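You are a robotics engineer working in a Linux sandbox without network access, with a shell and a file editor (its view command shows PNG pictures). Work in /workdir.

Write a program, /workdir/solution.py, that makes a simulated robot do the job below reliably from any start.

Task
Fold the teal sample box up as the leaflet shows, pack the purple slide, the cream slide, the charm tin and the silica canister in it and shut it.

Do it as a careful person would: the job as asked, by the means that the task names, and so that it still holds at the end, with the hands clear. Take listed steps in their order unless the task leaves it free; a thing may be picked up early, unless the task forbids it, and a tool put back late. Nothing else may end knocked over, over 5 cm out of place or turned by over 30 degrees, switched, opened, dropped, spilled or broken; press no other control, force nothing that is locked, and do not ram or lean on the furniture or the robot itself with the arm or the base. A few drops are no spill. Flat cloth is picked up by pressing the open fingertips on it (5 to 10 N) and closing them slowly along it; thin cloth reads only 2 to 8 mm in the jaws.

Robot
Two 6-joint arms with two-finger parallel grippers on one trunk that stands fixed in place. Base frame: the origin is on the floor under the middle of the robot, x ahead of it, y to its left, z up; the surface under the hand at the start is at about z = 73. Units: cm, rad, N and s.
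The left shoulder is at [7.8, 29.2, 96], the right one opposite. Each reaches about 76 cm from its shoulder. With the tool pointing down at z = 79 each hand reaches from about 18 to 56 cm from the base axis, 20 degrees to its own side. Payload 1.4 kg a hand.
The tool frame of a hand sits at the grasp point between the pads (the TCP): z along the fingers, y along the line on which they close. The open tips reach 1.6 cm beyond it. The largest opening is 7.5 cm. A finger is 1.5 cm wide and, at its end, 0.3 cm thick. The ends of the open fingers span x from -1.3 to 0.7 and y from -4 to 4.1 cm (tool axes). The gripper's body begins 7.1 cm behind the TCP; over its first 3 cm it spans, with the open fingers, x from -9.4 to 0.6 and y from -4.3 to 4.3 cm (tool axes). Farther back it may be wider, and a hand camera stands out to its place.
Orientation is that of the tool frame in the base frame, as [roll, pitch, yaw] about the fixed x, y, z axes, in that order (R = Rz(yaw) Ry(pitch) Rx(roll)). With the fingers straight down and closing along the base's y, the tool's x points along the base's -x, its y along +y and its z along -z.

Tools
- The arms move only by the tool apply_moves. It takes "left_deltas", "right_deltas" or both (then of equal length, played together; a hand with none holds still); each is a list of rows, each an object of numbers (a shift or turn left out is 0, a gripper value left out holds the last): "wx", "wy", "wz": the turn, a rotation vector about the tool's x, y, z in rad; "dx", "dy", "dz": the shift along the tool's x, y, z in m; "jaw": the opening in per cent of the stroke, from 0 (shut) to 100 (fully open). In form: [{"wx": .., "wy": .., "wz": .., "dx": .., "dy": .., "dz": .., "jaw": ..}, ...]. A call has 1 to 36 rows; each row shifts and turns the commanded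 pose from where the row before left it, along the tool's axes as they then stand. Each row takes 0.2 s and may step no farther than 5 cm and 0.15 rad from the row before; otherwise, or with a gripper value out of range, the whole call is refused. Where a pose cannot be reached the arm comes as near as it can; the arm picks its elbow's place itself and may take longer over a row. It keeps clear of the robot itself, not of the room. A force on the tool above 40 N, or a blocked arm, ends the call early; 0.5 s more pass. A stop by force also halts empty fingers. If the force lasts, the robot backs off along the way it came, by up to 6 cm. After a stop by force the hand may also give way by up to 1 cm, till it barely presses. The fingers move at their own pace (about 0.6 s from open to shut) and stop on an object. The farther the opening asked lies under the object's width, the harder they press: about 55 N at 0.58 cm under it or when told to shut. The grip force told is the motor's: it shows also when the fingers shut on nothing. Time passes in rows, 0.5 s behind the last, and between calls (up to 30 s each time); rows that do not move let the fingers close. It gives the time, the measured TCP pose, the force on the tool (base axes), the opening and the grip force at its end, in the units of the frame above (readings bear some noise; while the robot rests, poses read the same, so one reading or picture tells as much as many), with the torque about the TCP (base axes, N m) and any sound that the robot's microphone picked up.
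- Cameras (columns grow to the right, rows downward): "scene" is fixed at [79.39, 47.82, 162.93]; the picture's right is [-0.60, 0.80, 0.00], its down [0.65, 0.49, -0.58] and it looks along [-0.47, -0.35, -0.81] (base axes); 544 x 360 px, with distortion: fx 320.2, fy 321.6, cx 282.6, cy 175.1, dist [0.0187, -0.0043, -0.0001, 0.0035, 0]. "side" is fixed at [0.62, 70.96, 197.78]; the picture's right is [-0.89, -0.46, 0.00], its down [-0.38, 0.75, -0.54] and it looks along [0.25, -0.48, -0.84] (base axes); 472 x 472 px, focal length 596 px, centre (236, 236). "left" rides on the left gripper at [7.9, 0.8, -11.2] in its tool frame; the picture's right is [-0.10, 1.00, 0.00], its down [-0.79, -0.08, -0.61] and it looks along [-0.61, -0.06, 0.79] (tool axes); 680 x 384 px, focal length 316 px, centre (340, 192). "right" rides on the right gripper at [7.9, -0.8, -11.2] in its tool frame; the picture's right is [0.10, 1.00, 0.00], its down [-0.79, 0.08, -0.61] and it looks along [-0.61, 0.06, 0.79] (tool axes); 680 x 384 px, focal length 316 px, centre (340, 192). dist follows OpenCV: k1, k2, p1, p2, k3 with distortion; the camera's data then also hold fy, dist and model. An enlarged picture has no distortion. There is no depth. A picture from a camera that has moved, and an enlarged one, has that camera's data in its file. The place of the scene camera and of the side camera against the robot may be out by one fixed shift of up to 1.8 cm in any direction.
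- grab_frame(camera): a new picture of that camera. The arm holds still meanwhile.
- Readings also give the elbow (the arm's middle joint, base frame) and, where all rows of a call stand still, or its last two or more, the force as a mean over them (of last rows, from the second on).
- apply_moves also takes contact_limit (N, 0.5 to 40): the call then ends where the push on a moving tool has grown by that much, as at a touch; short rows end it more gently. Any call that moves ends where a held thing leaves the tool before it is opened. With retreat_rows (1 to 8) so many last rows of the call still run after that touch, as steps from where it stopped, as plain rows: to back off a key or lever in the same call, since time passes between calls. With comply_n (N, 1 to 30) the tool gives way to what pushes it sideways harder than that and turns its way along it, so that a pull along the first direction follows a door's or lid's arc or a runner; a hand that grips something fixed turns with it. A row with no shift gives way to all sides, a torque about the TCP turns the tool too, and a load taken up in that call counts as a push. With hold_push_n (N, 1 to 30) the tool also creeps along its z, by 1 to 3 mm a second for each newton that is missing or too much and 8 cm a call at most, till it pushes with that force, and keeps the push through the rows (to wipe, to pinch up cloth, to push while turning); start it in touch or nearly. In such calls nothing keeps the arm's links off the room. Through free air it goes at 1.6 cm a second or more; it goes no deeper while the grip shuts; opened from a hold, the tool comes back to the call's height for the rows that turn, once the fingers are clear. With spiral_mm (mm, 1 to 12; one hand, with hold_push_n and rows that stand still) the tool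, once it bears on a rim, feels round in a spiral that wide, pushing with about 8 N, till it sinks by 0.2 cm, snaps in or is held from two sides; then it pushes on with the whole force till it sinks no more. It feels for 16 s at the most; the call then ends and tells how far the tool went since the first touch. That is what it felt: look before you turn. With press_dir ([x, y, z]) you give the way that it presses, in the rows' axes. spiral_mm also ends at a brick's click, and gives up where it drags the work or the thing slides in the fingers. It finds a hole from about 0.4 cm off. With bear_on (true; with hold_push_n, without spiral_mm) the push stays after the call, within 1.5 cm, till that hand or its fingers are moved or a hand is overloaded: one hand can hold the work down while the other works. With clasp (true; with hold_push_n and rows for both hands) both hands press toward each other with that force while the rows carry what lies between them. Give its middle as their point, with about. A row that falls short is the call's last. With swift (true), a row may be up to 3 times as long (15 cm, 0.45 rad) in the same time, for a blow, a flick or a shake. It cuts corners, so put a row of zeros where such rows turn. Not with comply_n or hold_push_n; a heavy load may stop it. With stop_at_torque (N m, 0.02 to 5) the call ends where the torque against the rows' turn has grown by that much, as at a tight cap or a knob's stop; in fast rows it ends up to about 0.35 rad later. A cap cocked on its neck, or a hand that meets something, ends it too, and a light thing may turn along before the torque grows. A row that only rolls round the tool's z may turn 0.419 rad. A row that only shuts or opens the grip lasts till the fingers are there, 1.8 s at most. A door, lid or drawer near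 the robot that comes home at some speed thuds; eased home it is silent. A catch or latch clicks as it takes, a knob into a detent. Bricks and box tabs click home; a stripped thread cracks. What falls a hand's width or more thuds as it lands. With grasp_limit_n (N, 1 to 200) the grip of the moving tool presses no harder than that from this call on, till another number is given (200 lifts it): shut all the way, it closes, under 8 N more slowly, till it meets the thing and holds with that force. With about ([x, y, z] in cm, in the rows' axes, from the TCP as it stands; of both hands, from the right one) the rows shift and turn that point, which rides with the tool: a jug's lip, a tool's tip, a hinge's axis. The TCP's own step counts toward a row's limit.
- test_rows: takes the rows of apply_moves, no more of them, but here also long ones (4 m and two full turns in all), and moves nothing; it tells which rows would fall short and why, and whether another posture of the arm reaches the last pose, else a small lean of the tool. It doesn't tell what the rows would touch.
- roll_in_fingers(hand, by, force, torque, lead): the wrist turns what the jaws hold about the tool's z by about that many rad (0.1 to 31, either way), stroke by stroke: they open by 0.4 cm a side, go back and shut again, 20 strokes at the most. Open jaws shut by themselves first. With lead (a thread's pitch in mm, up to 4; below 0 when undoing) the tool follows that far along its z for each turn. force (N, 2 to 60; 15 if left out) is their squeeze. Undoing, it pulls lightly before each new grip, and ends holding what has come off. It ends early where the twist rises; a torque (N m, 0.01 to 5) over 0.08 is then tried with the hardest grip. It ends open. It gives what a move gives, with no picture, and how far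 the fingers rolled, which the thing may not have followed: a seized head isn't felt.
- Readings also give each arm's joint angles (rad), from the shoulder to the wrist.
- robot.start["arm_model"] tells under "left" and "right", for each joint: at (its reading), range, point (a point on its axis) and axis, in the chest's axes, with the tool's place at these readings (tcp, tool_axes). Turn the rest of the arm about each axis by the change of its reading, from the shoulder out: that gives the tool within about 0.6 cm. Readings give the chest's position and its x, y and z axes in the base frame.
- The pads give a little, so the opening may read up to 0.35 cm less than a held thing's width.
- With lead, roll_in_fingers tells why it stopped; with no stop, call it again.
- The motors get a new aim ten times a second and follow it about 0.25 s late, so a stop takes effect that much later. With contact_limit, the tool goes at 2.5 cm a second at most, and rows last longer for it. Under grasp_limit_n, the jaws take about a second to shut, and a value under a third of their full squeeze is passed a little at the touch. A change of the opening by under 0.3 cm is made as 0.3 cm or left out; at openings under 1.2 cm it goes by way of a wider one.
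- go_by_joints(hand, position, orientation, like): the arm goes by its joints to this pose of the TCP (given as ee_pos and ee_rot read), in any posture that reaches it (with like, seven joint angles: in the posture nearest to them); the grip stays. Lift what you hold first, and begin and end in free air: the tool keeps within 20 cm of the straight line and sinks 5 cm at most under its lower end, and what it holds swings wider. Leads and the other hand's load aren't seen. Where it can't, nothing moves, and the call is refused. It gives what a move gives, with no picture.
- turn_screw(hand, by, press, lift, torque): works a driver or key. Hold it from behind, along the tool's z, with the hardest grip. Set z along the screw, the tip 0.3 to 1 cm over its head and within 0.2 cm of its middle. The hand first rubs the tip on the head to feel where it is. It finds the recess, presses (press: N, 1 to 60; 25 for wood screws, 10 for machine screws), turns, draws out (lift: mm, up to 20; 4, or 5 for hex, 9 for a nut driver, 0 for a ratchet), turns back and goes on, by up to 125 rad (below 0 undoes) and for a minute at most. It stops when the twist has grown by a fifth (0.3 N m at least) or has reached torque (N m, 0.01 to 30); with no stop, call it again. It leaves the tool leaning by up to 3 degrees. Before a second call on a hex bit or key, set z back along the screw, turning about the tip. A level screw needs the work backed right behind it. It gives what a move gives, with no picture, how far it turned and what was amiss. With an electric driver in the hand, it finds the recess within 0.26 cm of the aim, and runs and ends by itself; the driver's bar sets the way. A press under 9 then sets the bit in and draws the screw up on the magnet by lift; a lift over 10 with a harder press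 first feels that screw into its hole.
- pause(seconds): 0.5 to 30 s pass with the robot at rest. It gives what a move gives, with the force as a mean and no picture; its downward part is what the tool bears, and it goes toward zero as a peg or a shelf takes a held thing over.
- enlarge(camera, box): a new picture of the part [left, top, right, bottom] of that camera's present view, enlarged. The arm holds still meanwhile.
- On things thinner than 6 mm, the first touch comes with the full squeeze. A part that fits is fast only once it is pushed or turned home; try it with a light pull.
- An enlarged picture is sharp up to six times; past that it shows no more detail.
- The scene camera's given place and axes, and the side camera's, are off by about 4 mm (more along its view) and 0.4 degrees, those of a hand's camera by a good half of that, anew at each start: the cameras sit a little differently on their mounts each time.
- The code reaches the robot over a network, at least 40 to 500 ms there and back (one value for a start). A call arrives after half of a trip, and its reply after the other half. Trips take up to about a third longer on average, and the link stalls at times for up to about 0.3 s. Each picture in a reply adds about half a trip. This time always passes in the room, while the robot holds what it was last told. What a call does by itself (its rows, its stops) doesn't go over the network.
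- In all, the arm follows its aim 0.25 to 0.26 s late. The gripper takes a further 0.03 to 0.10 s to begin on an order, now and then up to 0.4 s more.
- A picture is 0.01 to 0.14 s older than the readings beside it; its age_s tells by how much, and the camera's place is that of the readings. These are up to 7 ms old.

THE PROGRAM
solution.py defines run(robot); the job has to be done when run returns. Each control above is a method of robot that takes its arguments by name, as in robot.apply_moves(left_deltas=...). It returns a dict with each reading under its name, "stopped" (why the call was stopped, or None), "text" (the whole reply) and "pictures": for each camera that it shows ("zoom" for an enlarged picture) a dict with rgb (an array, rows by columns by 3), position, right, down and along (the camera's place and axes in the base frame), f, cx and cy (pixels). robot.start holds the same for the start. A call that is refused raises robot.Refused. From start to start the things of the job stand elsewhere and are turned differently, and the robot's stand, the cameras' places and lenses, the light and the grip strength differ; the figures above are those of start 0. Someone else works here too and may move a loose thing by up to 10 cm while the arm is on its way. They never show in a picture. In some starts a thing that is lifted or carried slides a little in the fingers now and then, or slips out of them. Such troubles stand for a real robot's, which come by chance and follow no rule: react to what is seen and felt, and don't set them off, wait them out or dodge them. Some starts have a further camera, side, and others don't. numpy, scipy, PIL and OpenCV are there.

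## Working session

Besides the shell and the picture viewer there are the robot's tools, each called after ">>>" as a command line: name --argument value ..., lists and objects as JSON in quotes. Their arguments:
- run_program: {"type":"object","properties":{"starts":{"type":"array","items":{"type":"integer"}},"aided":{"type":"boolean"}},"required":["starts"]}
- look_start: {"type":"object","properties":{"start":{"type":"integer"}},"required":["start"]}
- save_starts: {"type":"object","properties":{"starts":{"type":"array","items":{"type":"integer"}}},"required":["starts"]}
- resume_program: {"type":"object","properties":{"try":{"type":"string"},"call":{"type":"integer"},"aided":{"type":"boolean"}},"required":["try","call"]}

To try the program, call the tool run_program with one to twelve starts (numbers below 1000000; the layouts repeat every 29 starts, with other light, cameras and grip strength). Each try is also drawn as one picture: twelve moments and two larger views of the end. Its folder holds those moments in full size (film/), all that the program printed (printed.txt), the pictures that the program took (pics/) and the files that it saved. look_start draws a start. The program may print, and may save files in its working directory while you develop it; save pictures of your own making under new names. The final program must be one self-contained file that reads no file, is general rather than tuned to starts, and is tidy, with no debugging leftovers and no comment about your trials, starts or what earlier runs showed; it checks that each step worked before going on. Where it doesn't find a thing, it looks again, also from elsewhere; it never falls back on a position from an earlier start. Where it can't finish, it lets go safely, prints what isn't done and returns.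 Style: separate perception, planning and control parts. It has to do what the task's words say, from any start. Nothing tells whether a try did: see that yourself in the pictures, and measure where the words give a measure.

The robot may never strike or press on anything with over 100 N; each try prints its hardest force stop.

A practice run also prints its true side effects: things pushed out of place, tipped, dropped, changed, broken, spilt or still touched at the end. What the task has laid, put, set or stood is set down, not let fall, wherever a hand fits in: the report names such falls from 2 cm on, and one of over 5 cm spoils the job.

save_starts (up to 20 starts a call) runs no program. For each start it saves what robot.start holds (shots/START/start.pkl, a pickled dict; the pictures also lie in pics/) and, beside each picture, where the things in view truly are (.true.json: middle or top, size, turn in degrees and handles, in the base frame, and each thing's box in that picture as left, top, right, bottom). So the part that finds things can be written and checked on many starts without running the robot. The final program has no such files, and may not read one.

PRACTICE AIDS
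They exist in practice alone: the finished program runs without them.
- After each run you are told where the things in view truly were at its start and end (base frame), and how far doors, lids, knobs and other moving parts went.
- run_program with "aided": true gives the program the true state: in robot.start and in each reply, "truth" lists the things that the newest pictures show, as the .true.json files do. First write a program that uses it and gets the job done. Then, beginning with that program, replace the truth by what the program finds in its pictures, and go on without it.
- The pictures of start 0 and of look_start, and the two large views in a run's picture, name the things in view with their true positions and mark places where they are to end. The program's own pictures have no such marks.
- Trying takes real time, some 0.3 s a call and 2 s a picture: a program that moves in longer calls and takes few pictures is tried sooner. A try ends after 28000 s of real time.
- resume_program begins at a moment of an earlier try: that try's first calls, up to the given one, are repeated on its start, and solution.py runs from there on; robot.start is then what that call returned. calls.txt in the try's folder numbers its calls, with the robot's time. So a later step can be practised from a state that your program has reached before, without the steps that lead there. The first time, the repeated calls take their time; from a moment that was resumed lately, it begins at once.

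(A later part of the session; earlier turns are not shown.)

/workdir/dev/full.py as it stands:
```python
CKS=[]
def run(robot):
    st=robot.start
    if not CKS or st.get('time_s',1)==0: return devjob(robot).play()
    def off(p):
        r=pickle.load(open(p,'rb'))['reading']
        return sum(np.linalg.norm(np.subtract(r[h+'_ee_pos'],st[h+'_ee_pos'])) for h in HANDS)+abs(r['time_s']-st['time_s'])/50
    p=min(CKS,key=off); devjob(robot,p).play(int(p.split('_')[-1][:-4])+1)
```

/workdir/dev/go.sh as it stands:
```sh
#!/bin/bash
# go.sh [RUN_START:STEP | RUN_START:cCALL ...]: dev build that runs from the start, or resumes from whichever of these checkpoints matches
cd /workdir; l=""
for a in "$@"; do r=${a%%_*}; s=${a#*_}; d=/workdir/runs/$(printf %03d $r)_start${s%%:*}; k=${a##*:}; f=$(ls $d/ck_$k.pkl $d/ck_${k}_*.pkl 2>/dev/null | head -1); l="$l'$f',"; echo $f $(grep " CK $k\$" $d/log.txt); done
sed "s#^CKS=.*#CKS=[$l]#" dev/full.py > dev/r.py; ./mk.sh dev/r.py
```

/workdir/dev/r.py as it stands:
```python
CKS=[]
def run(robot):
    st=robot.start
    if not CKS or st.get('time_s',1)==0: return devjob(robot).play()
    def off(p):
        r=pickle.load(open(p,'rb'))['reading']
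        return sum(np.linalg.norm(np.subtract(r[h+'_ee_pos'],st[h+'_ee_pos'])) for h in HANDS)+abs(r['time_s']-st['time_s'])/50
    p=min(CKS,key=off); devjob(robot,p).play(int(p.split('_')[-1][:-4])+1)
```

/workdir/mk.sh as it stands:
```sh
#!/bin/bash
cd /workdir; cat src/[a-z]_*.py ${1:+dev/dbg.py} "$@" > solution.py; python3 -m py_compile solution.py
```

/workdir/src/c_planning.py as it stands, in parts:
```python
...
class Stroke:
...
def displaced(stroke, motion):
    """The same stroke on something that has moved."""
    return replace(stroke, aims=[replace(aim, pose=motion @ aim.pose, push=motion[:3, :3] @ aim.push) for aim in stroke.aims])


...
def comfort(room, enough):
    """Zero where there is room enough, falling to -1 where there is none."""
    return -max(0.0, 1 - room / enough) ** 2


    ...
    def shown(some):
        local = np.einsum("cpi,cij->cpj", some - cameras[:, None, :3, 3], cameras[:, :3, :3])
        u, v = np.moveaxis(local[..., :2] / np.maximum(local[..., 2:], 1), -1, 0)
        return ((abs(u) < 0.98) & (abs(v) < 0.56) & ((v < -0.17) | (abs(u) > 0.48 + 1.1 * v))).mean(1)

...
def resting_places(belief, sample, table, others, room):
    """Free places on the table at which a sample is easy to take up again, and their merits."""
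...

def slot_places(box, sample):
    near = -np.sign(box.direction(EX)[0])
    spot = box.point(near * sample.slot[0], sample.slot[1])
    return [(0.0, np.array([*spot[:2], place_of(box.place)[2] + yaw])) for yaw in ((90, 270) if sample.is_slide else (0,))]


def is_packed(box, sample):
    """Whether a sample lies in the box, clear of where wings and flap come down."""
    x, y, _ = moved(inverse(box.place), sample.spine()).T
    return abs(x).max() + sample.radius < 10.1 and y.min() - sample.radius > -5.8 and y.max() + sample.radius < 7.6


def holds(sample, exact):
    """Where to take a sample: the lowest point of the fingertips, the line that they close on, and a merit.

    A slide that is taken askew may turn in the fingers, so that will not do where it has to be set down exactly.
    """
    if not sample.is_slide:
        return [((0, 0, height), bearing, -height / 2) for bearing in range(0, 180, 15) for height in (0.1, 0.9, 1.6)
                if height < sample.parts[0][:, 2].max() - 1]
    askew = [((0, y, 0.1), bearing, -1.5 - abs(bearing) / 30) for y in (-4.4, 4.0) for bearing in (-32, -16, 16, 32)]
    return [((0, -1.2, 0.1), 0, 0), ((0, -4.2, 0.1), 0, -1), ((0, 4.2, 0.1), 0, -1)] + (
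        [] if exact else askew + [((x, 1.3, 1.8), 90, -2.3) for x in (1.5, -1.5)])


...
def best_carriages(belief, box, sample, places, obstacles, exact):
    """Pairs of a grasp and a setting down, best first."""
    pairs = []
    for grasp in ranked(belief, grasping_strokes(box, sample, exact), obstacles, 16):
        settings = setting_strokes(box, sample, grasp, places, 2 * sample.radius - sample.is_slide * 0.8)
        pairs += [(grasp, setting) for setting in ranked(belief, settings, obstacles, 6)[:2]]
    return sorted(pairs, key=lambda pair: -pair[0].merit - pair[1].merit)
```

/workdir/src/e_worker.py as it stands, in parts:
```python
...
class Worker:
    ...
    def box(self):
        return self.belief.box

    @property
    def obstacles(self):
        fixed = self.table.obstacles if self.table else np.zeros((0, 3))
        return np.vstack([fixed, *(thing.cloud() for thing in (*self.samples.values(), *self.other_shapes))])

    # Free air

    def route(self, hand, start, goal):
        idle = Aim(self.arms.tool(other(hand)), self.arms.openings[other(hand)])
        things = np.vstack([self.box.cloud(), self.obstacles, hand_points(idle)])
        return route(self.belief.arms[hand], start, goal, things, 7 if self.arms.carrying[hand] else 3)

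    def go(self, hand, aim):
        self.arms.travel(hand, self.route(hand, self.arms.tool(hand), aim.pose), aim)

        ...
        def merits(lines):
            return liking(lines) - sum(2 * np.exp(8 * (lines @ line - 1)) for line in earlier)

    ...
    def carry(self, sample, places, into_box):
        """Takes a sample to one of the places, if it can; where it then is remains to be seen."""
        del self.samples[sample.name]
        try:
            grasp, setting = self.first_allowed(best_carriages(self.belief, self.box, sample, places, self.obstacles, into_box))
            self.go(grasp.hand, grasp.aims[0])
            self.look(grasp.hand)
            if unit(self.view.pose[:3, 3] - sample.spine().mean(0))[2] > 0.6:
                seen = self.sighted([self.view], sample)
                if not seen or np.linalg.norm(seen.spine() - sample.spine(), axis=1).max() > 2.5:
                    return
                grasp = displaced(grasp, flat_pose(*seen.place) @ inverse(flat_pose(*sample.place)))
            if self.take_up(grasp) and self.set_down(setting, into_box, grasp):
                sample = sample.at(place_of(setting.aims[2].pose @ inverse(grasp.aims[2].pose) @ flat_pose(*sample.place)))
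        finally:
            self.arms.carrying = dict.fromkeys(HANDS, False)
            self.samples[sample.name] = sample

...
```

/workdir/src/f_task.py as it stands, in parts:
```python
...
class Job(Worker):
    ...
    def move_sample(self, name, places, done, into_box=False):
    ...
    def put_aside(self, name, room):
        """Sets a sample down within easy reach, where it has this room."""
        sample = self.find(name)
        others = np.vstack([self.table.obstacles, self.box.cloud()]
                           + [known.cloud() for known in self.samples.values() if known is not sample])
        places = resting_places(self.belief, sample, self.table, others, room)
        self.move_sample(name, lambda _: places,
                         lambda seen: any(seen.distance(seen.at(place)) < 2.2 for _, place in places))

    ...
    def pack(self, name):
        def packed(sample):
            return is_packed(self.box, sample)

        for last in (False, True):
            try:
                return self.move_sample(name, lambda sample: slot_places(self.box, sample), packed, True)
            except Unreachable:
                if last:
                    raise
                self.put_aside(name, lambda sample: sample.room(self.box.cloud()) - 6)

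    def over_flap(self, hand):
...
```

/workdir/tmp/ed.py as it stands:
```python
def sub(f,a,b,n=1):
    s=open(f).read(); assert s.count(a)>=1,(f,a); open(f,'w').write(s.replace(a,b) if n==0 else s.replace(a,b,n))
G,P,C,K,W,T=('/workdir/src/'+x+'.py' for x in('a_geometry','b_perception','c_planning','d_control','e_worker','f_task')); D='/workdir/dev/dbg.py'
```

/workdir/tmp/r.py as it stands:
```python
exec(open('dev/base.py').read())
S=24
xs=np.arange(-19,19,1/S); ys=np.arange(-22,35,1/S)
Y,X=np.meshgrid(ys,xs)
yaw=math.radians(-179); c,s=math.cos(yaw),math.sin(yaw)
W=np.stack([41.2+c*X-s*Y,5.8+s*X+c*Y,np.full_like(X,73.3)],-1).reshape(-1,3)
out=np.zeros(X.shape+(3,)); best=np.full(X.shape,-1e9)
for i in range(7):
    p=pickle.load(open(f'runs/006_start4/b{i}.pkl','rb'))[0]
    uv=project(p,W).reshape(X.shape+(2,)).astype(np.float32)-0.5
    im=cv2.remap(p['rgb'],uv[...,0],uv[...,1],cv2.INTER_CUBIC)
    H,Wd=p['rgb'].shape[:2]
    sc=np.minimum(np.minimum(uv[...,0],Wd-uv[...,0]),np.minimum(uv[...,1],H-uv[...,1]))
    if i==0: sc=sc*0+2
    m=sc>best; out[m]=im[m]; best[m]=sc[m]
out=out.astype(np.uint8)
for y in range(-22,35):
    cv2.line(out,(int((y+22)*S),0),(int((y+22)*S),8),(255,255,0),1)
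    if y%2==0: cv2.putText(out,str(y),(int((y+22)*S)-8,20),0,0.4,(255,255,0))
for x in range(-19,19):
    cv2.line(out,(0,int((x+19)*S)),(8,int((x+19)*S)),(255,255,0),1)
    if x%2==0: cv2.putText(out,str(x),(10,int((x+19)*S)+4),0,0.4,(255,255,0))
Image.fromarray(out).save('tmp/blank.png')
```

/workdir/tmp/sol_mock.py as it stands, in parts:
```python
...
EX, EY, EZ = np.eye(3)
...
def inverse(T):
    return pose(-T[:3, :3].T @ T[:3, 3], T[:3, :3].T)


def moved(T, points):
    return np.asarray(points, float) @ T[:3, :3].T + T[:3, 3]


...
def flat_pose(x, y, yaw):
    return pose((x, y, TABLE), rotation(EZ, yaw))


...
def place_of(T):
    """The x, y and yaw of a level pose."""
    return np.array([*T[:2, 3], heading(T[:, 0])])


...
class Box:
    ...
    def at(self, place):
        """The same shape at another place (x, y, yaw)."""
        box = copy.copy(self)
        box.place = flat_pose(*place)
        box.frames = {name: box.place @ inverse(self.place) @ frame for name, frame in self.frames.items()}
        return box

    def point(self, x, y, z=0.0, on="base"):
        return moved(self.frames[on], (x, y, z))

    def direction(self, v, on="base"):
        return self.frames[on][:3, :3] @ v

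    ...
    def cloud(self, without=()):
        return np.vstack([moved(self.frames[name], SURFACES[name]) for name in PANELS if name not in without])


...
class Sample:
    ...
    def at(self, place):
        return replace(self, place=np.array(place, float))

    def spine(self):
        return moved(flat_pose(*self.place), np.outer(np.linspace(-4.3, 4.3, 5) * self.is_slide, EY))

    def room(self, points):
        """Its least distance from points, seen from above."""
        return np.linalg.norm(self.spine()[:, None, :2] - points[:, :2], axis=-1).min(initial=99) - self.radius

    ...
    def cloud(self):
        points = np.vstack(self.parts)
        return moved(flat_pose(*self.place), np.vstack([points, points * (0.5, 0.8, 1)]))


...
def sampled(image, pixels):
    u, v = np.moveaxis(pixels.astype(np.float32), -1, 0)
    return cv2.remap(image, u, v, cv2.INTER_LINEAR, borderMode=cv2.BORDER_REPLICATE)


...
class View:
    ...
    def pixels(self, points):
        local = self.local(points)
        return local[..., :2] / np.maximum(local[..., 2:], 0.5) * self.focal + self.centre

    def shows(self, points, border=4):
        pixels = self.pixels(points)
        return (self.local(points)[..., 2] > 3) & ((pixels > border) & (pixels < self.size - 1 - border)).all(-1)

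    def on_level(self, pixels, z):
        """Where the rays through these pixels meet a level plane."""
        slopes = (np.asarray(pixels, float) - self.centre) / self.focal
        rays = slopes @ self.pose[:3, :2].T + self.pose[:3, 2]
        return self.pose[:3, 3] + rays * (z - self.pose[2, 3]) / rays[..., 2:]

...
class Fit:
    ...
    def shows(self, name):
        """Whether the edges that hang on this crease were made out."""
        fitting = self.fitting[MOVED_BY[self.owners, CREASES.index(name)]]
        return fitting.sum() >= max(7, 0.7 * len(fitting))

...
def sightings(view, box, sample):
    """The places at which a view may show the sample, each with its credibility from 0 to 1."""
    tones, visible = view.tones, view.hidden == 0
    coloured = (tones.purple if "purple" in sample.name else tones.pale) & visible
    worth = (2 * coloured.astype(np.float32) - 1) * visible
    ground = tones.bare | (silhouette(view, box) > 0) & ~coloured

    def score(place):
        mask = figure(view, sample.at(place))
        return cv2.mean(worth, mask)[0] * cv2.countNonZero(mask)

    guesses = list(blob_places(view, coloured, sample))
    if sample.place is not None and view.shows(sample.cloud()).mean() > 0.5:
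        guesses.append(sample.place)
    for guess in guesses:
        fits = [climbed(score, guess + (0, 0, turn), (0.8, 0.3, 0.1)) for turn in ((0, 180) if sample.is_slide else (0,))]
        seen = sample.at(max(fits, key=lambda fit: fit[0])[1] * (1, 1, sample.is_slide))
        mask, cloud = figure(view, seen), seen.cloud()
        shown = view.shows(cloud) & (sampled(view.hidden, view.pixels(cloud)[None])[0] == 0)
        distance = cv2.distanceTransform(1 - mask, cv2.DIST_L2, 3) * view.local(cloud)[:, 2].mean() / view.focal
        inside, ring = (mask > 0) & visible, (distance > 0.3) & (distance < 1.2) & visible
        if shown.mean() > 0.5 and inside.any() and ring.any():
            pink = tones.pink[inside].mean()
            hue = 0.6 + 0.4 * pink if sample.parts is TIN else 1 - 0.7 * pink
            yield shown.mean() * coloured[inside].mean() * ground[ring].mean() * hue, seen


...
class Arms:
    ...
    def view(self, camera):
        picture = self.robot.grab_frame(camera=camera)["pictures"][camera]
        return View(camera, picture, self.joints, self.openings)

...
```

View /workdir/tmp/a.png

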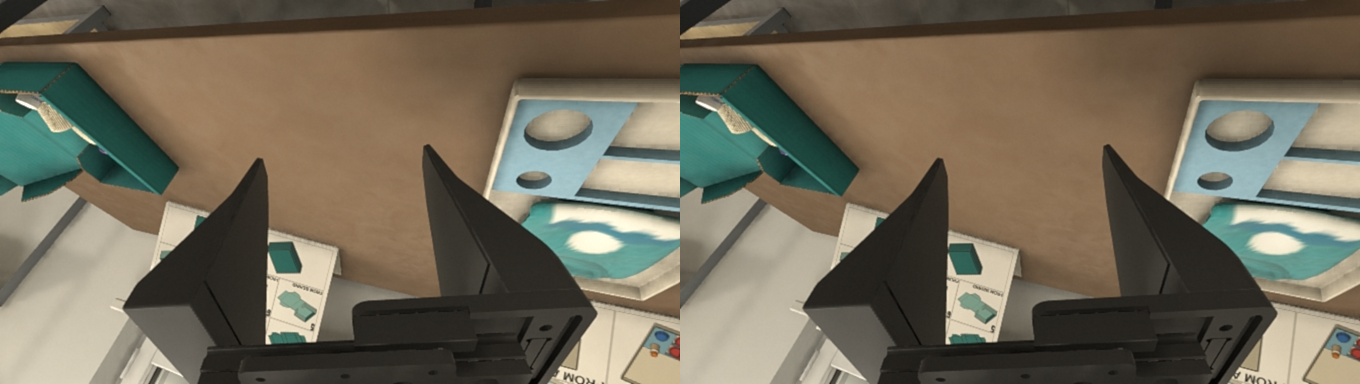

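```bash
cd /workdir && cat > tmp/e1.py <<'E'
exec(open('/workdir/tmp/ed.py').read())
sub(P,'''    def on_level(self''','''    def bares(self, points):
        """The share of the points that are in the picture and behind no arm."""
        return (self.shows(points) & (sampled(self.hidden, self.pixels(points)[None])[0] == 0)).mean()

    def on_level(self''')
sub(P,'''        shown = view.shows(cloud) & (sampled(view.hidden, view.pixels(cloud)[None])[0] == 0)
''','')
sub(P,"if shown.mean() > 0.5 and inside.any()","if view.bares(cloud) > 0.5 and inside.any()")
sub(P,"yield shown.mean() * coloured","yield view.bares(cloud) * coloured")
sub(W,'''                if not seen or np.linalg.norm(seen.spine() - sample.spine(), axis=1).max() > 2.5:
                    return
                grasp = displaced(grasp, flat_pose(*seen.place) @ inverse(flat_pose(*sample.place)))
''','''                if seen and np.linalg.norm(seen.spine() - sample.spine(), axis=1).max() < 2.5:
                    grasp = displaced(grasp, flat_pose(*seen.place) @ inverse(flat_pose(*sample.place)))
                    sample = seen
                elif self.view.bares(sample.cloud()) > 0.9:
                    return
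''')
sub(C,'''    return [((0, -1.2, 0.1), 0, 0), ((0, -4.2, 0.1), 0, -1), ((0, 4.2, 0.1), 0, -1)] + (
        [] if exact else askew + [((x, 1.3, 1.8), 90, -2.3) for x in (1.5, -1.5)])''',
'''    square = [((0, y, 0.1), 0, merit) for y, merit in ((-1.2, 0), (1.4, -0.1), (-2.8, -0.8), (-4.4, -1.8), (4.0, -1.8))]
    return square + ([] if exact else askew + [((x, 1.3, 1.8), 90, -2.3) for x in (1.5, -1.5)])''')
sub(C,"bearing, -1.5 - abs(bearing) / 30)","bearing, -1.8 - abs(bearing) / 30)")
sub(C,"2 * sample.radius - sample.is_slide * 0.8","2 * sample.radius - sample.is_slide * 0.7")
sub(C,"exact), obstacles, 16)","exact), obstacles, 24)")
sub(C,'''def slot_places(box, sample):
    near = -np.sign(box.direction(EX)[0])
    spot = box.point(near * sample.slot[0], sample.slot[1])
    return [(0.0, np.array([*spot[:2], place_of(box.place)[2] + yaw])) for yaw in ((90, 270) if sample.is_slide else (0,))]
''','''def slot_places(box, sample, others):
    """Free places in the box, as near to the sample's own as can be, and their merits."""
    near, places = -np.sign(box.direction(EX)[0]), []
    for dx, dy in sorted(itertools.product(range(-16, 6), range(-8, 9)), key=np.linalg.norm):
        spot = box.point(near * (sample.slot[0] + dx), sample.slot[1] + dy)
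        for yaw in (90, 270) if sample.is_slide else (0,):
            there = sample.at((*spot[:2], place_of(box.place)[2] + yaw))
            if is_packed(box, there, 0.5) and there.room(others) > 0.4 - 0.5 * sample.is_slide:
                places.append((comfort(there.room(others), 1.2) - math.hypot(dx, dy) / 2, there.place))
        if len(places) >= 8:
            break
    return places
''')
sub(C,'''def is_packed(box, sample):
    """Whether a sample lies in the box, clear of where wings and flap come down."""
    x, y, _ = moved(inverse(box.place), sample.spine()).T
    return abs(x).max() + sample.radius < 10.1 and y.min() - sample.radius > -5.8 and y.max() + sample.radius < 7.6
''','''def is_packed(box, sample, spare=0.0):
    """Whether a sample lies in the box, clear by so much of where wings and flap come down."""
    x, y, _ = moved(inverse(box.place), sample.spine()).T
    return min(10.1 - abs(x).max(), y.min() + 5.8, 7.6 - y.max()) > sample.radius + spare


def leaves_room(box, sample):
    """Whether a slide keeps to its own half of the box."""
    return not sample.is_slide or abs(moved(inverse(box.place), sample.spine())[:, 1] - sample.slot[1]).max() < 1.8
''')
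sub(T,'''        def packed(sample):
            return is_packed(self.box, sample)

        for last in (False, True):
            try:
                return self.move_sample(name, lambda sample: slot_places(self.box, sample), packed, True)
            except Unreachable:
                if last:
                    raise
                self.put_aside(name, lambda sample: sample.room(self.box.cloud()) - 6)
''','''        """Puts a sample into the box, by way of a handier place if need be."""
        def put_in():
            self.move_sample(name, lambda sample: slot_places(self.box, sample, self.things_besides(name)),
                             lambda sample: is_packed(self.box, sample) and leaves_room(self.box, sample), True)

        try:
            try:
                put_in()
            except Unreachable:
                if not is_packed(self.box, self.samples[name], -0.5):
                    self.put_aside(name, lambda sample: sample.room(self.box.cloud()) - 6)
                    put_in()
        except Unfinished:
            if not is_packed(self.box, self.samples[name], -0.5):
                raise
''')
sub(T,'''        others = np.vstack([self.table.obstacles, self.box.cloud()]
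                           + [known.cloud() for known in self.samples.values() if known is not sample])
        places = resting_places(self.belief, sample, self.table, others, room)
''','''        places = resting_places(self.belief, sample, self.table, np.vstack([self.things_besides(name), self.box.cloud()]), room)
''')
sub(W,'''    # Free air
''','''    def things_besides(self, name):
        return np.vstack([self.table.obstacles, *(sample.cloud() for sample in self.samples.values() if sample.name != name)])

    # Free air
''')
sub(G,'''        return moved(flat_pose(*self.place), np.vstack([points, points * (0.5, 0.8, 1)]))''','''        return moved(flat_pose(*self.place), np.vstack([points, points * (0.5, 0.8, 1)]))''')
E
python3 tmp/e1.py; grep -n "sample = sample.at(place_of(setting" -B12 -A4 src/e_worker.py
```

```text
239-        try:
240-            grasp, setting = self.first_allowed(best_carriages(self.belief, self.box, sample, places, self.obstacles, into_box))
241-            self.go(grasp.hand, grasp.aims[0])
242-            self.look(grasp.hand)
243-            if unit(self.view.pose[:3, 3] - sample.spine().mean(0))[2] > 0.6:
244-                seen = self.sighted([self.view], sample)
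245-                if seen and np.linalg.norm(seen.spine() - sample.spine(), axis=1).max() < 2.5:
246-                    grasp = displaced(grasp, flat_pose(*seen.place) @ inverse(flat_pose(*sample.place)))
247-                    sample = seen
248-                elif self.view.bares(sample.cloud()) > 0.9:
249-                    return
250-            if self.take_up(grasp) and self.set_down(setting, into_box, grasp):
251:                sample = sample.at(place_of(setting.aims[2].pose @ inverse(grasp.aims[2].pose) @ flat_pose(*sample.place)))
252-        finally:
253-            self.arms.carrying = dict.fromkeys(HANDS, False)
254-            self.samples[sample.name] = sample
255-
```

```bash
cd /workdir && dev/go.sh && timeout 500 python3 dev/mock.py 7 | tail -8
```

```text
5 c456 w-=10 w-=94 box w+=10 w+=94 flap=10 flap=54 back=33
6 c472 purp>box
7 c487 crea>box
8 c504 char>box
9 c521 sili>box
10 c554 lid=82 lid=93
END [51.7 7.7 160.0]  purp[-0.7 -43.1 2.2] crea[16.8 -27.0 2.2] char[-28.1 29.9 1.1] sili[-18.2 40.4 1.5]
mock 7 rows 6178 144s
```

>>> run_program --starts '[0,2,3,5,6,8]' --aided true

```text
start 0: the program ran to its end; ended at 585 s after 233 calls; force stops 0; side effects: none; picture: runs/102_start0/film.png
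truly, at the start (base frame, cm): teal sample box middle [37.0, 2.1, 73.1], turned 170.0 degrees; purple slide middle [32.5, 32.4, 75.2], turned -51.0 degrees; teal sample box inside top [37.0, 1.9, 73.3], turned 170.0 degrees; cream slide middle [54.7, 38.5, 75.2], turned -23.0 degrees; charm tin middle [28.6, -46.8, 74.1], turned -79.0 degrees; silica canister middle [32.4, -40.9, 74.5], turned -26.0 degrees; teal sample box front wall middle [38.8, 12.6, 73.1], turned to -0.0 degrees (shut 90.0, open 0.0); teal sample box lid middle [33.5, -18.3, 73.1], turned to -0.0 degrees (shut 90.0, open 0.0); teal sample box wall top middle [39.3, 15.8, 73.1], turned to -0.0 degrees (shut 90.0, open 0.0); teal sample box inner wall middle [39.9, 19.0, 73.1], turned to -0.0 degrees (shut 90.0, open 0.0); teal sample box lid flap middle [31.9, -27.8, 73.1], turned to -0.0 degrees (shut 90.0, open 0.0); teal sample box back wall middle [35.2, -8.4, 73.1], turned to -0.0 degrees (shut 90.0, open 0.0); teal sample box left lid wing middle [45.7, -20.8, 73.1], turned to 0.0 degrees (shut 90.0, open 0.0); teal sample box right front ear middle [25.3, 14.5, 73.1], turned to -0.0 degrees (shut 90.0, open 0.0); teal sample box right lid wing middle [21.2, -16.6, 73.1], turned to 0.0 degrees (shut 90.0, open 0.0); teal sample box left front ear middle [52.1, 9.9, 73.1], turned to -0.0 degrees (shut 90.0, open 0.0)
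truly, at the end (base frame, cm): teal sample box middle [38.9, 7.8, 73.1], turned 179.0 degrees; purple slide middle [26.5, 42.2, 75.2], turned -60.0 degrees; teal sample box inside top [38.9, 7.6, 73.3], turned 179.0 degrees; cream slide middle [54.7, 38.5, 75.2], turned -23.0 degrees; charm tin middle [28.6, -46.8, 74.1], turned -79.0 degrees; silica canister middle [32.4, -40.9, 74.5], turned -26.0 degrees; teal sample box inner wall middle [39.0, 24.9, 73.2], turned to 0.1 degrees (shut 90.0, open 0.0); teal sample box right front ear middle [26.6, 17.5, 76.1], turned to -38.0 degrees (shut 90.0, open 0.0); teal sample box lid flap middle [38.6, -22.6, 73.2], turned to 0.1 degrees (shut 90.0, open 0.0); teal sample box wall top middle [39.0, 21.7, 73.2], turned to -0.1 degrees (shut 90.0, open 0.0); teal sample box front wall middle [39.0, 18.4, 73.2], turned to 0.1 degrees (shut 90.0, open 0.0); teal sample box right lid wing middle [26.2, -13.2, 73.2], turned to 0.4 degrees (shut 90.0, open 0.0); gift tray middle [40.0, 60.0, 74.1], turned -90.0 degrees; teal sample box lid middle [38.7, -12.9, 73.2], turned to -0.0 degrees (shut 90.0, open 0.0); teal sample box left front ear middle [50.6, 17.8, 76.1], turned to -16.6 degrees (shut 90.0, open 0.0); teal sample box right side middle [28.3, 7.9, 76.1], turned to 91.5 degrees (shut 90.0, open 0.0)
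truly, parts that move: teal sample box front wall turns from 90 (shut) to 0 (open) degrees: -0 at the start, -0 to 0.3 on the way, 0.1 at the end; teal sample box lid turns from 90 (shut) to 0 (open) degrees: -0 at the start, -0 to 6.6 on the way, -0 at the end; teal sample box wall top turns from 90 (shut) to 0 (open) degrees: -0 at the start, -0.1 to -0 on the way, -0.1 at the end; teal sample box inner wall turns from 90 (shut) to 0 (open) degrees: -0 at the start, -0 to 0.1 on the way, 0.1 at the end; teal sample box lid flap turns from 90 (shut) to 0 (open) degrees: -0 at the start, -0 to 0.1 on the way, 0.1 at the end; teal sample box back wall turns from 90 (shut) to 0 (open) degrees: -0 at the start, -0.8 to 1 on the way, 0 at the end; teal sample box left lid wing turns from 90 (shut) to 0 (open) degrees: 0 at the start, 0 to 0.3 on the way, 0.3 at the end; teal sample box right front ear turns from 90 (shut) to 0 (open) degrees: -0 at the start, -38.1 to 0.1 on the way, -38 at the end
0 c29 [17.5 -60.7 -0.5]
1 c46 purp>table
FAIL the side walls 228 the box cannot be made out box s-=8 s-=89 boxx4 s+=9 s+=84x2 [38.9 7.8 179.0] s+=92 s-=88 fe+=-38 fe-=-17? be+=-38 be-=-17

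start 2: the program ran to its end; ended at 1815 s after 627 calls; force stops 0; side effects: none; picture: runs/102_start2/film.png
truly, at the start (base frame, cm): teal sample box middle [40.6, 3.1, 73.1], turned 144.0 degrees; purple slide middle [34.3, 33.4, 75.2], turned -147.0 degrees; teal sample box inside top [40.5, 3.0, 73.3], turned 144.0 degrees; cream slide middle [53.7, 33.9, 75.2], turned 83.0 degrees; charm tin middle [46.5, -37.5, 74.1], turned -114.0 degrees; silica canister middle [40.7, -39.0, 74.5], turned -165.0 degrees; teal sample box left lid wing middle [38.4, -21.2, 73.1], turned to 0.0 degrees (shut 90.0, open 0.0); teal sample box lid middle [28.5, -13.7, 73.1], turned to -0.0 degrees (shut 90.0, open 0.0); teal sample box left back ear middle [45.7, -13.2, 73.1], turned to 0.0 degrees (shut 90.0, open 0.0); teal sample box back wall middle [34.4, -5.5, 73.1], turned to -0.0 degrees (shut 90.0, open 0.0); teal sample box right side middle [29.6, 11.1, 73.1], turned to 0.0 degrees (shut 90.0, open 0.0); teal sample box lid flap middle [22.9, -21.5, 73.1], turned to -0.0 degrees (shut 90.0, open 0.0); teal sample box right front ear middle [35.6, 19.4, 73.1], turned to -0.0 degrees (shut 90.0, open 0.0); teal sample box right back ear middle [23.6, 2.8, 73.1], turned to 0.0 degrees (shut 90.0, open 0.0); teal sample box front wall middle [46.9, 11.7, 73.1], turned to -0.0 degrees (shut 90.0, open 0.0); teal sample box left side middle [51.7, -4.9, 73.1], turned to 0.0 degrees (shut 90.0, open 0.0)
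truly, at the end (base frame, cm): teal sample box middle [44.0, 7.4, 73.1], turned 179.0 degrees; purple slide middle [46.4, 9.6, 75.5], turned -91.0 degrees; teal sample box inside top [44.0, 7.2, 73.3], turned 179.0 degrees; cream slide middle [46.3, 3.5, 75.5], turned 87.0 degrees; charm tin middle [36.8, 9.2, 74.4], turned -114.0 degrees; silica canister middle [36.5, 4.3, 74.8], turned -92.0 degrees; teal sample box right front ear middle [36.4, 14.8, 76.1], turned to 89.6 degrees (shut 90.0, open 0.0); teal sample box wall top middle [44.1, 14.7, 79.1], turned to 84.9 degrees (shut 90.0, open 0.0); teal sample box front wall middle [44.1, 15.1, 76.1], turned to 89.5 degrees (shut 90.0, open 0.0); teal sample box inner wall middle [44.1, 14.4, 76.2], turned to 94.3 degrees (shut 90.0, open 0.0); teal sample box lid flap middle [44.1, 13.9, 75.9], turned to 85.2 degrees (shut 90.0, open 0.0); teal sample box right side middle [33.4, 7.5, 76.1], turned to 89.8 degrees (shut 90.0, open 0.0); teal sample box right lid wing middle [33.9, 7.1, 76.5], turned to 93.0 degrees (shut 90.0, open 0.0); teal sample box left front ear middle [51.8, 14.6, 76.1], turned to 89.6 degrees (shut 90.0, open 0.0); teal sample box lid middle [44.0, 6.7, 78.7], turned to 94.6 degrees (shut 90.0, open 0.0); gift tray middle [45.0, 65.0, 74.1], turned -90.0 degrees
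truly, parts that move: teal sample box left lid wing turns from 90 (shut) to 0 (open) degrees: 0 at the start, 0 to 172 on the way, 94 at the end; teal sample box lid turns from 90 (shut) to 0 (open) degrees: -0 at the start, -0.3 to 94.6 on the way, 94.6 at the end; teal sample box left back ear turns from 90 (shut) to 0 (open) degrees: 0 at the start, -28.3 to 167.6 on the way, 89.5 at the end; teal sample box back wall turns from 90 (shut) to 0 (open) degrees: -0 at the start, -1 to 90.4 on the way, 88 at the end; teal sample box right side turns from 90 (shut) to 0 (open) degrees: 0 at the start, 0 to 137.9 on the way, 89.8 at the end; teal sample box lid flap turns from 90 (shut) to 0 (open) degrees: -0 at the start, -0 to 102.6 on the way, 85.2 at the end; teal sample box right front ear turns from 90 (shut) to 0 (open) degrees: -0 at the start, -11.4 to 172 on the way, 89.6 at the end; teal sample box right back ear turns from 90 (shut) to 0 (open) degrees: 0 at the start, -11.5 to 172 on the way, 89.5 at the end
0 c29 [22.0 -55.7 -0.5]
1 c65 purp>table crea>table
2 c207 boxx2 s-=7 box s-=87 box s+=11 s+=86x2
3 c315 fe+=96 be+=93 fe-=95 be-=90 s+=87
4 c387 inner=7 front=44 front=90 tabs
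5 c515 w-=9 w-=95 w+=13 box w+=93 flap=8 flap=53 back=32
6 c538 purp>box purp>box
7 c553 crea>box
8 c572 char>box
9 c588 sili>box
10 c626 lid=85 lid=85
END [44.0 7.4 179.0] front=90 top=85 inner=94 back=88? lid=95 flap=85 s+=90 s-=90? fe+=90 fe-=90 be+=90? be-=90? w+=93 w-=94? purp[-2.4 -2.2 2.5] crea[-2.4 3.9 2.5] char[7.2 -1.7 1.4] sili[7.4 3.2 1.8]

start 3: the program ran to its end; ended at 1830 s after 615 calls; force stops 1, the hardest at 40 N; side effects: none; picture: runs/102_start3/film.png
truly, at the start (base frame, cm): teal sample box middle [34.2, -10.7, 73.1], turned 26.0 degrees; purple slide middle [32.2, 28.2, 75.2], turned 69.0 degrees; teal sample box inside top [34.1, -10.6, 73.3], turned 26.0 degrees; cream slide middle [51.5, 25.4, 75.2], turned -46.0 degrees; charm tin middle [25.0, -33.8, 74.1], turned 148.0 degrees; silica canister middle [42.8, -41.1, 74.5], turned 19.0 degrees; teal sample box front wall middle [38.8, -20.3, 73.1], turned to -0.0 degrees (shut 90.0, open 0.0); teal sample box wall top middle [40.2, -23.3, 73.1], turned to -0.0 degrees (shut 90.0, open 0.0); teal sample box inner wall middle [41.6, -26.2, 73.1], turned to -0.0 degrees (shut 90.0, open 0.0); teal sample box left front ear middle [26.4, -25.9, 73.1], turned to -0.0 degrees (shut 90.0, open 0.0); teal sample box lid middle [25.2, 7.9, 73.1], turned to -0.0 degrees (shut 90.0, open 0.0); teal sample box left side middle [21.9, -16.6, 73.1], turned to 0.0 degrees (shut 90.0, open 0.0); teal sample box back wall middle [29.6, -1.2, 73.1], turned to -0.0 degrees (shut 90.0, open 0.0); teal sample box lid flap middle [21.0, 16.6, 73.1], turned to 0.0 degrees (shut 90.0, open 0.0); teal sample box right lid wing middle [36.3, 13.6, 73.1], turned to 0.0 degrees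 (shut 90.0, open 0.0); teal sample box right front ear middle [50.9, -14.1, 73.1], turned to -0.0 degrees (shut 90.0, open 0.0)
truly, at the end (base frame, cm): teal sample box middle [41.7, -6.3, 73.1], turned 0.0 degrees; purple slide middle [43.8, -7.6, 75.5], turned 93.0 degrees; teal sample box inside top [41.7, -6.1, 73.3], turned 0.0 degrees; cream slide middle [43.2, -2.1, 75.5], turned -92.0 degrees; charm tin middle [34.4, -8.4, 74.4], turned -153.0 degrees; silica canister middle [34.1, -3.6, 74.8], turned 139.0 degrees; teal sample box left front ear middle [34.1, -13.7, 76.1], turned to 89.6 degrees (shut 90.0, open 0.0); teal sample box wall top middle [41.8, -13.6, 79.1], turned to 87.0 degrees (shut 90.0, open 0.0); teal sample box front wall middle [41.8, -14.0, 76.1], turned to 89.5 degrees (shut 90.0, open 0.0); teal sample box inner wall middle [41.8, -13.3, 76.2], turned to 92.3 degrees (shut 90.0, open 0.0); teal sample box lid flap middle [41.8, -12.8, 75.9], turned to 85.2 degrees (shut 90.0, open 0.0); gift tray middle [40.0, 60.0, 74.1], turned -90.0 degrees; teal sample box left side middle [31.1, -6.4, 76.1], turned to 89.7 degrees (shut 90.0, open 0.0); teal sample box left lid wing middle [31.6, -5.9, 76.5], turned to 92.6 degrees (shut 90.0, open 0.0); teal sample box right front ear middle [49.5, -13.6, 76.1], turned to 89.6 degrees (shut 90.0, open 0.0); teal sample box lid middle [41.7, -5.6, 78.7], turned to 94.6 degrees (shut 90.0, open 0.0)
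truly, parts that move: teal sample box front wall turns from 90 (shut) to 0 (open) degrees: -0 at the start, -0.2 to 90.8 on the way, 89.5 at the end; teal sample box wall top turns from 90 (shut) to 0 (open) degrees: -0 at the start, -0.2 to 95.7 on the way, 87 at the end; teal sample box inner wall turns from 90 (shut) to 0 (open) degrees: -0 at the start, -0 to 99.6 on the way, 92.3 at the end; teal sample box left front ear turns from 90 (shut) to 0 (open) degrees: -0 at the start, -14.9 to 172 on the way, 89.6 at the end; teal sample box lid turns from 90 (shut) to 0 (open) degrees: -0 at the start, -0.6 to 94.6 on the way, 94.6 at the end; teal sample box left side turns from 90 (shut) to 0 (open) degrees: 0 at the start, 0 to 139.9 on the way, 89.7 at the end; teal sample box back wall turns from 90 (shut) to 0 (open) degrees: -0 at the start, -1.4 to 90.5 on the way, 88 at the end; teal sample box lid flap turns from 90 (shut) to 0 (open) degrees: 0 at the start, 0 to 104.6 on the way, 85.2 at the end
0 c29 [19.0 -60.7 -0.5]
1 c63 purp>table crea>table
2 c187 boxx2 !stopped in row 11 (right hand): the arm was blocked (hand on s+=16x2 s+=90 box s-=14 s-=85
3 c285 fe-=96 be-=97 fe+=95 box be+=91
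4 c348 inner=6 front=44 front=89
5 c494 w+=12x3 w+=94 box w-=10 w-=93 flap=8 flap=55 back=32
6 c512 purp>box
7 c529 crea>box
8 c556 char>box !stopped in row 8 (right hand): the force on the tool passed  char>box
9 c572 sili>box
10 c614 lid=87 lid=85
END [41.7 -6.3 0.0] front=90 top=87 inner=92 back=88? lid=95 flap=85 s+=90? s-=90 fe+=90 fe-=90 be+=90? be-=90? w+=94? w-=93 purp[2.1 -1.3 2.5] crea[1.5 4.2 2.5] char[-7.3 -2.1 1.4] sili[-7.6 2.7 1.8]

start 5: the program ran to its end; ended at 827 s after 308 calls; force stops 0; side effects: none; picture: runs/102_start5/film.png
truly, at the start (base frame, cm): teal sample box middle [44.2, -2.7, 73.1], turned 166.0 degrees; purple slide middle [29.7, 23.4, 75.2], turned -172.0 degrees; teal sample box inside top [44.1, -2.9, 73.3], turned 166.0 degrees; cream slide middle [51.4, 31.9, 75.2], turned -149.0 degrees; charm tin middle [53.8, -52.2, 74.1], turned -57.0 degrees; silica canister middle [41.6, -44.8, 74.5], turned 54.0 degrees; teal sample box right front ear middle [33.4, 10.5, 73.1], turned to -0.0 degrees (shut 90.0, open 0.0); teal sample box lid middle [39.3, -22.8, 73.1], turned to -0.0 degrees (shut 90.0, open 0.0); teal sample box right lid wing middle [27.1, -20.2, 73.1], turned to 0.0 degrees (shut 90.0, open 0.0); teal sample box right side middle [30.9, 0.5, 73.1], turned to 0.0 degrees (shut 90.0, open 0.0); teal sample box back wall middle [41.7, -13.0, 73.1], turned to -0.0 degrees (shut 90.0, open 0.0); teal sample box lid flap middle [37.0, -32.2, 73.1], turned to -0.0 degrees (shut 90.0, open 0.0); teal sample box right back ear middle [28.5, -9.5, 73.1], turned to 0.0 degrees (shut 90.0, open 0.0); teal sample box front wall middle [46.7, 7.6, 73.1], turned to -0.0 degrees (shut 90.0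, open 0.0); teal sample box wall top middle [47.5, 10.8, 73.1], turned to -0.0 degrees (shut 90.0, open 0.0); teal sample box inner wall middle [48.2, 14.0, 73.1], turned to -0.0 degrees (shut 90.0, open 0.0)
truly, at the end (base frame, cm): teal sample box middle [43.0, 8.2, 73.1], turned -179.0 degrees; purple slide middle [34.2, 74.7, 75.2], turned -92.0 degrees; teal sample box inside top [43.0, 8.0, 73.3], turned -179.0 degrees; cream slide middle [57.6, 36.0, 75.2], turned -123.0 degrees; charm tin middle [53.8, -52.2, 74.1], turned -57.0 degrees; silica canister middle [41.6, -44.8, 74.5], turned 54.0 degrees; teal sample box right back ear middle [31.6, -2.2, 76.1], turned to -17.2 degrees (shut 90.0, open 0.0); teal sample box right side middle [32.2, 8.0, 76.1], turned to 88.2 degrees (shut 90.0, open 0.0); teal sample box right lid wing middle [31.0, -13.1, 73.2], turned to 0.3 degrees (shut 90.0, open 0.0); teal sample box right front ear middle [35.0, 15.1, 76.2], turned to 94.1 degrees (shut 90.0, open 0.0); teal sample box back wall middle [43.2, -2.4, 73.1], turned to -0.0 degrees (shut 90.0, open 0.0); teal sample box lid middle [43.4, -12.5, 73.1], turned to -0.0 degrees (shut 90.0, open 0.0); teal sample box front wall middle [42.7, 18.8, 73.2], turned to 0.0 degrees (shut 90.0, open 0.0); teal sample box inner wall middle [42.6, 25.4, 73.2], turned to 0.1 degrees (shut 90.0, open 0.0); teal sample box wall top middle [42.7, 22.1, 73.2], turned to -0.1 degrees (shut 90.0, open 0.0); gift tray middle [45.0, 55.0, 74.1], turned -90.0 degrees
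truly, parts that move: teal sample box right front ear turns from 90 (shut) to 0 (open) degrees: -0 at the start, -35.8 to 172 on the way, 94.1 at the end; teal sample box lid turns from 90 (shut) to 0 (open) degrees: -0 at the start, -0.1 to 4.3 on the way, -0 at the end; teal sample box right lid wing turns from 90 (shut) to 0 (open) degrees: 0 at the start, 0 to 0.4 on the way, 0.3 at the end; teal sample box right side turns from 90 (shut) to 0 (open) degrees: 0 at the start, 0 to 148.6 on the way, 88.2 at the end; teal sample box back wall turns from 90 (shut) to 0 (open) degrees: -0 at the start, -0.1 to 3 on the way, -0 at the end; teal sample box lid flap turns from 90 (shut) to 0 (open) degrees: -0 at the start, -0 to 0.2 on the way, 0.2 at the end; teal sample box right back ear turns from 90 (shut) to 0 (open) degrees: 0 at the start, -36.2 to 0.8 on the way, -17.2 at the end; teal sample box front wall turns from 90 (shut) to 0 (open) degrees: -0 at the start, -0.1 to 0.4 on the way, 0 at the end
0 c29 [22.5 -65.5 0.0]
1 c71 purp>table purp>table crea>table
2 c219 boxx2 s-=9 s-=88 box s+=15x2 s+=88x2
FAIL the ears 303 out of reach fe+=95 !out of reach box !out of reach be+=93x2 [43.0 8.2 -179.0] s+=88 s-=87? fe+=94 fe-=-16? be+=-17 be-=-16?

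start 6: the program ran to its end; ended at 1843 s after 640 calls; force stops 0; side effects: none; picture: runs/102_start6/film.png
truly, at the start (base frame, cm): teal sample box middle [47.1, 8.1, 73.1], turned -162.0 degrees; purple slide middle [39.3, 40.2, 75.2], turned 136.0 degrees; teal sample box inside top [47.1, 7.9, 73.3], turned -162.0 degrees; cream slide middle [63.0, 40.5, 75.2], turned -146.0 degrees; charm tin middle [47.8, -36.2, 74.1], turned 135.0 degrees; silica canister middle [34.5, -18.7, 74.5], turned 144.0 degrees; teal sample box right back ear middle [37.3, -5.9, 73.1], turned to 0.0 degrees (shut 90.0, open 0.0); teal sample box right lid wing middle [41.8, -15.8, 73.1], turned to 0.0 degrees (shut 90.0, open 0.0); teal sample box right side middle [34.1, 3.9, 73.1], turned to 0.0 degrees (shut 90.0, open 0.0); teal sample box right front ear middle [30.9, 13.6, 73.1], turned to -0.0 degrees (shut 90.0, open 0.0); teal sample box back wall middle [50.3, -2.0, 73.1], turned to -0.0 degrees (shut 90.0, open 0.0); teal sample box wall top middle [42.7, 21.3, 73.1], turned to -0.0 degrees (shut 90.0, open 0.0); teal sample box front wall middle [43.8, 18.2, 73.1], turned to -0.0 degrees (shut 90.0, open 0.0); teal sample box inner wall middle [41.7, 24.4, 73.1], turned to -0.0 degrees (shut 90.0, open 0.0); teal sample box lid middle [53.5, -11.6, 73.1], turned to -0.0 degrees (shut 90.0, open 0.0); teal sample box lid flap middle [56.5, -20.8, 73.1], turned to -0.0 degrees (shut 90.0, open 0.0)
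truly, at the end (base frame, cm): teal sample box middle [42.4, 6.7, 73.1], turned -179.0 degrees; purple slide middle [44.0, 9.1, 75.5], turned 89.0 degrees; teal sample box inside top [42.4, 6.5, 73.3], turned -179.0 degrees; cream slide middle [44.6, 3.2, 75.5], turned -90.0 degrees; charm tin middle [35.3, 8.4, 74.4], turned 46.0 degrees; silica canister middle [34.9, 3.4, 74.8], turned 54.0 degrees; teal sample box wall top middle [42.3, 14.0, 79.1], turned to 87.4 degrees (shut 90.0, open 0.0); teal sample box right front ear middle [34.6, 13.9, 76.1], turned to 89.6 degrees (shut 90.0, open 0.0); teal sample box front wall middle [42.3, 14.4, 76.1], turned to 89.5 degrees (shut 90.0, open 0.0); teal sample box inner wall middle [42.3, 13.6, 76.2], turned to 91.9 degrees (shut 90.0, open 0.0); teal sample box lid flap middle [42.3, 13.2, 75.9], turned to 85.2 degrees (shut 90.0, open 0.0); teal sample box left front ear middle [50.0, 14.1, 76.1], turned to 89.6 degrees (shut 90.0, open 0.0); teal sample box right side middle [31.8, 6.5, 76.1], turned to 90.1 degrees (shut 90.0, open 0.0); teal sample box right lid wing middle [32.3, 6.0, 76.5], turned to 92.0 degrees (shut 90.0, open 0.0); teal sample box lid middle [42.4, 6.0, 78.7], turned to 94.6 degrees (shut 90.0, open 0.0); teal sample box right back ear middle [34.8, -0.8, 76.1], turned to 89.5 degrees (shut 90.0, open 0.0)
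truly, parts that move: teal sample box right back ear turns from 90 (shut) to 0 (open) degrees: 0 at the start, -33.5 to 172 on the way, 89.5 at the end; teal sample box right lid wing turns from 90 (shut) to 0 (open) degrees: 0 at the start, 0 to 172 on the way, 92 at the end; teal sample box right side turns from 90 (shut) to 0 (open) degrees: 0 at the start, 0 to 147.5 on the way, 90.1 at the end; teal sample box right front ear turns from 90 (shut) to 0 (open) degrees: -0 at the start, -33.1 to 172 on the way, 89.6 at the end; teal sample box back wall turns from 90 (shut) to 0 (open) degrees: -0 at the start, -0.1 to 90.5 on the way, 88 at the end; teal sample box wall top turns from 90 (shut) to 0 (open) degrees: -0 at the start, -0.1 to 96.4 on the way, 87.4 at the end; teal sample box front wall turns from 90 (shut) to 0 (open) degrees: -0 at the start, -0.2 to 90.6 on the way, 89.5 at the end; teal sample box inner wall turns from 90 (shut) to 0 (open) degrees: -0 at the start, -0 to 106.8 on the way, 91.9 at the end
0 c29 [27.5 -50.5 0.0]
1 c64 purp>table sili>table
2 c200 boxx2 s-=8x2 s-=89 box s+=14 s+=88x2
3 c304 fe+=95 be+=94 fe-=94 box be-=91
4 c379 inner=7 front=43 front=90 tabs
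5 c503 w-=11 w-=94 box w+=10 w+=93 flap=8 flap=53 back=31
6 c519 purp>box
7 c563 crea>box (no way) crea>table crea>table crea>box
8 c580 char>box
9 c597 sili>box
10 c639 lid=84 lid=84
END [42.4 6.7 -179.0] front=90 top=87 inner=92 back=88? lid=95 flap=85 s+=90 s-=90? fe+=90 fe-=90 be+=90 be-=90? w+=92 w-=93? purp[-1.6 -2.4 2.5] crea[-2.1 3.5 2.5] char[7.1 -1.8 1.4] sili[7.6 3.2 1.8]

start 8: the program ran to its end; ended at 1076 s after 371 calls; force stops 0; side effects: none; picture: runs/102_start8/film.png
truly, at the start (base frame, cm): teal sample box middle [45.9, -2.9, 73.1], turned -170.0 degrees; purple slide middle [39.2, 28.6, 75.2], turned 152.0 degrees; teal sample box inside top [46.0, -3.1, 73.3], turned -170.0 degrees; cream slide middle [69.6, 29.7, 75.2], turned -18.0 degrees; charm tin middle [33.6, -37.3, 74.1], turned -136.0 degrees; silica canister middle [55.0, -44.3, 74.5], turned 54.0 degrees; teal sample box right back ear middle [34.4, -15.5, 73.1], turned to 0.0 degrees (shut 90.0, open 0.0); teal sample box right lid wing middle [37.5, -25.9, 73.1], turned to 0.0 degrees (shut 90.0, open 0.0); teal sample box right front ear middle [30.7, 4.7, 73.1], turned to -0.0 degrees (shut 90.0, open 0.0); teal sample box right side middle [32.6, -5.4, 73.1], turned to 0.0 degrees (shut 90.0, open 0.0); teal sample box back wall middle [47.9, -13.4, 73.1], turned to -0.0 degrees (shut 90.0, open 0.0); teal sample box lid middle [49.7, -23.3, 73.1], turned to -0.0 degrees (shut 90.0, open 0.0); teal sample box inner wall middle [42.9, 13.9, 73.1], turned to -0.0 degrees (shut 90.0, open 0.0); teal sample box wall top middle [43.5, 10.8, 73.1], turned to -0.0 degrees (shut 90.0, open 0.0); teal sample box front wall middle [44.0, 7.5, 73.1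], turned to -0.0 degrees (shut 90.0, open 0.0); teal sample box lid flap middle [51.4, -32.8, 73.1], turned to -0.0 degrees (shut 90.0, open 0.0)
truly, at the end (base frame, cm): teal sample box middle [39.2, 6.0, 73.1], turned -178.0 degrees; purple slide middle [53.3, 39.2, 75.2], turned -150.0 degrees; teal sample box inside top [39.3, 5.8, 73.3], turned -178.0 degrees; cream slide middle [69.6, 29.7, 75.2], turned -18.0 degrees; charm tin middle [33.6, -37.3, 74.1], turned -136.0 degrees; silica canister middle [55.0, -44.3, 74.5], turned 54.0 degrees; teal sample box lid flap middle [40.3, -24.3, 73.2], turned to 0.2 degrees (shut 90.0, open 0.0); teal sample box wall top middle [39.0, 13.4, 79.1], turned to 78.8 degrees (shut 90.0, open 0.0); teal sample box right front ear middle [31.2, 13.1, 76.2], turned to 89.6 degrees (shut 90.0, open 0.0); teal sample box right lid wing middle [27.6, -15.5, 73.2], turned to 0.2 degrees (shut 90.0, open 0.0); teal sample box front wall middle [39.0, 13.7, 76.1], turned to 89.6 degrees (shut 90.0, open 0.0); teal sample box inner wall middle [39.0, 13.0, 76.3], turned to 100.3 degrees (shut 90.0, open 0.0); teal sample box lid middle [40.0, -14.7, 73.1], turned to -0.0 degrees (shut 90.0, open 0.0); teal sample box left front ear middle [46.7, 13.6, 76.2], turned to 89.6 degrees (shut 90.0, open 0.0); teal sample box right side middle [28.5, 5.6, 76.1], turned to 88.8 degrees (shut 90.0, open 0.0); gift tray middle [50.0, 60.0, 74.1], turned -90.0 degrees
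truly, parts that move: teal sample box right back ear turns from 90 (shut) to 0 (open) degrees: 0 at the start, -12.2 to 172 on the way, 93 at the end; teal sample box right lid wing turns from 90 (shut) to 0 (open) degrees: 0 at the start, 0 to 0.3 on the way, 0.2 at the end; teal sample box right front ear turns from 90 (shut) to 0 (open) degrees: -0 at the start, -12.1 to 172 on the way, 89.6 at the end; teal sample box right side turns from 90 (shut) to 0 (open) degrees: 0 at the start, 0 to 134.5 on the way, 88.8 at the end; teal sample box back wall turns from 90 (shut) to 0 (open) degrees: -0 at the start, -1.4 to 4.7 on the way, 0 at the end; teal sample box lid turns from 90 (shut) to 0 (open) degrees: -0 at the start, -0.1 to 0.1 on the way, -0 at the end; teal sample box inner wall turns from 90 (shut) to 0 (open) degrees: -0 at the start, -1.4 to 109.6 on the way, 100.3 at the end; teal sample box wall top turns from 90 (shut) to 0 (open) degrees: -0 at the start, -0.1 to 97.5 on the way, 78.8 at the end
0 c29 [29.0 -60.5 0.0]
1 c47 purp>table
2 c136 box s-=11 s-=89 box s+=13 s+=85
3 c251 fe+=95 be+=92 fe-=93 box be-=90 s+=86
FAIL the front wall 366 the tabs do not click home inner=7x2 front=43 front=90 tabsx4 [39.2 6.0 -178.0] front=90 top=79 inner=100 s+=89 s-=89 fe+=90 fe-=90 be+=93 be-=90
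```

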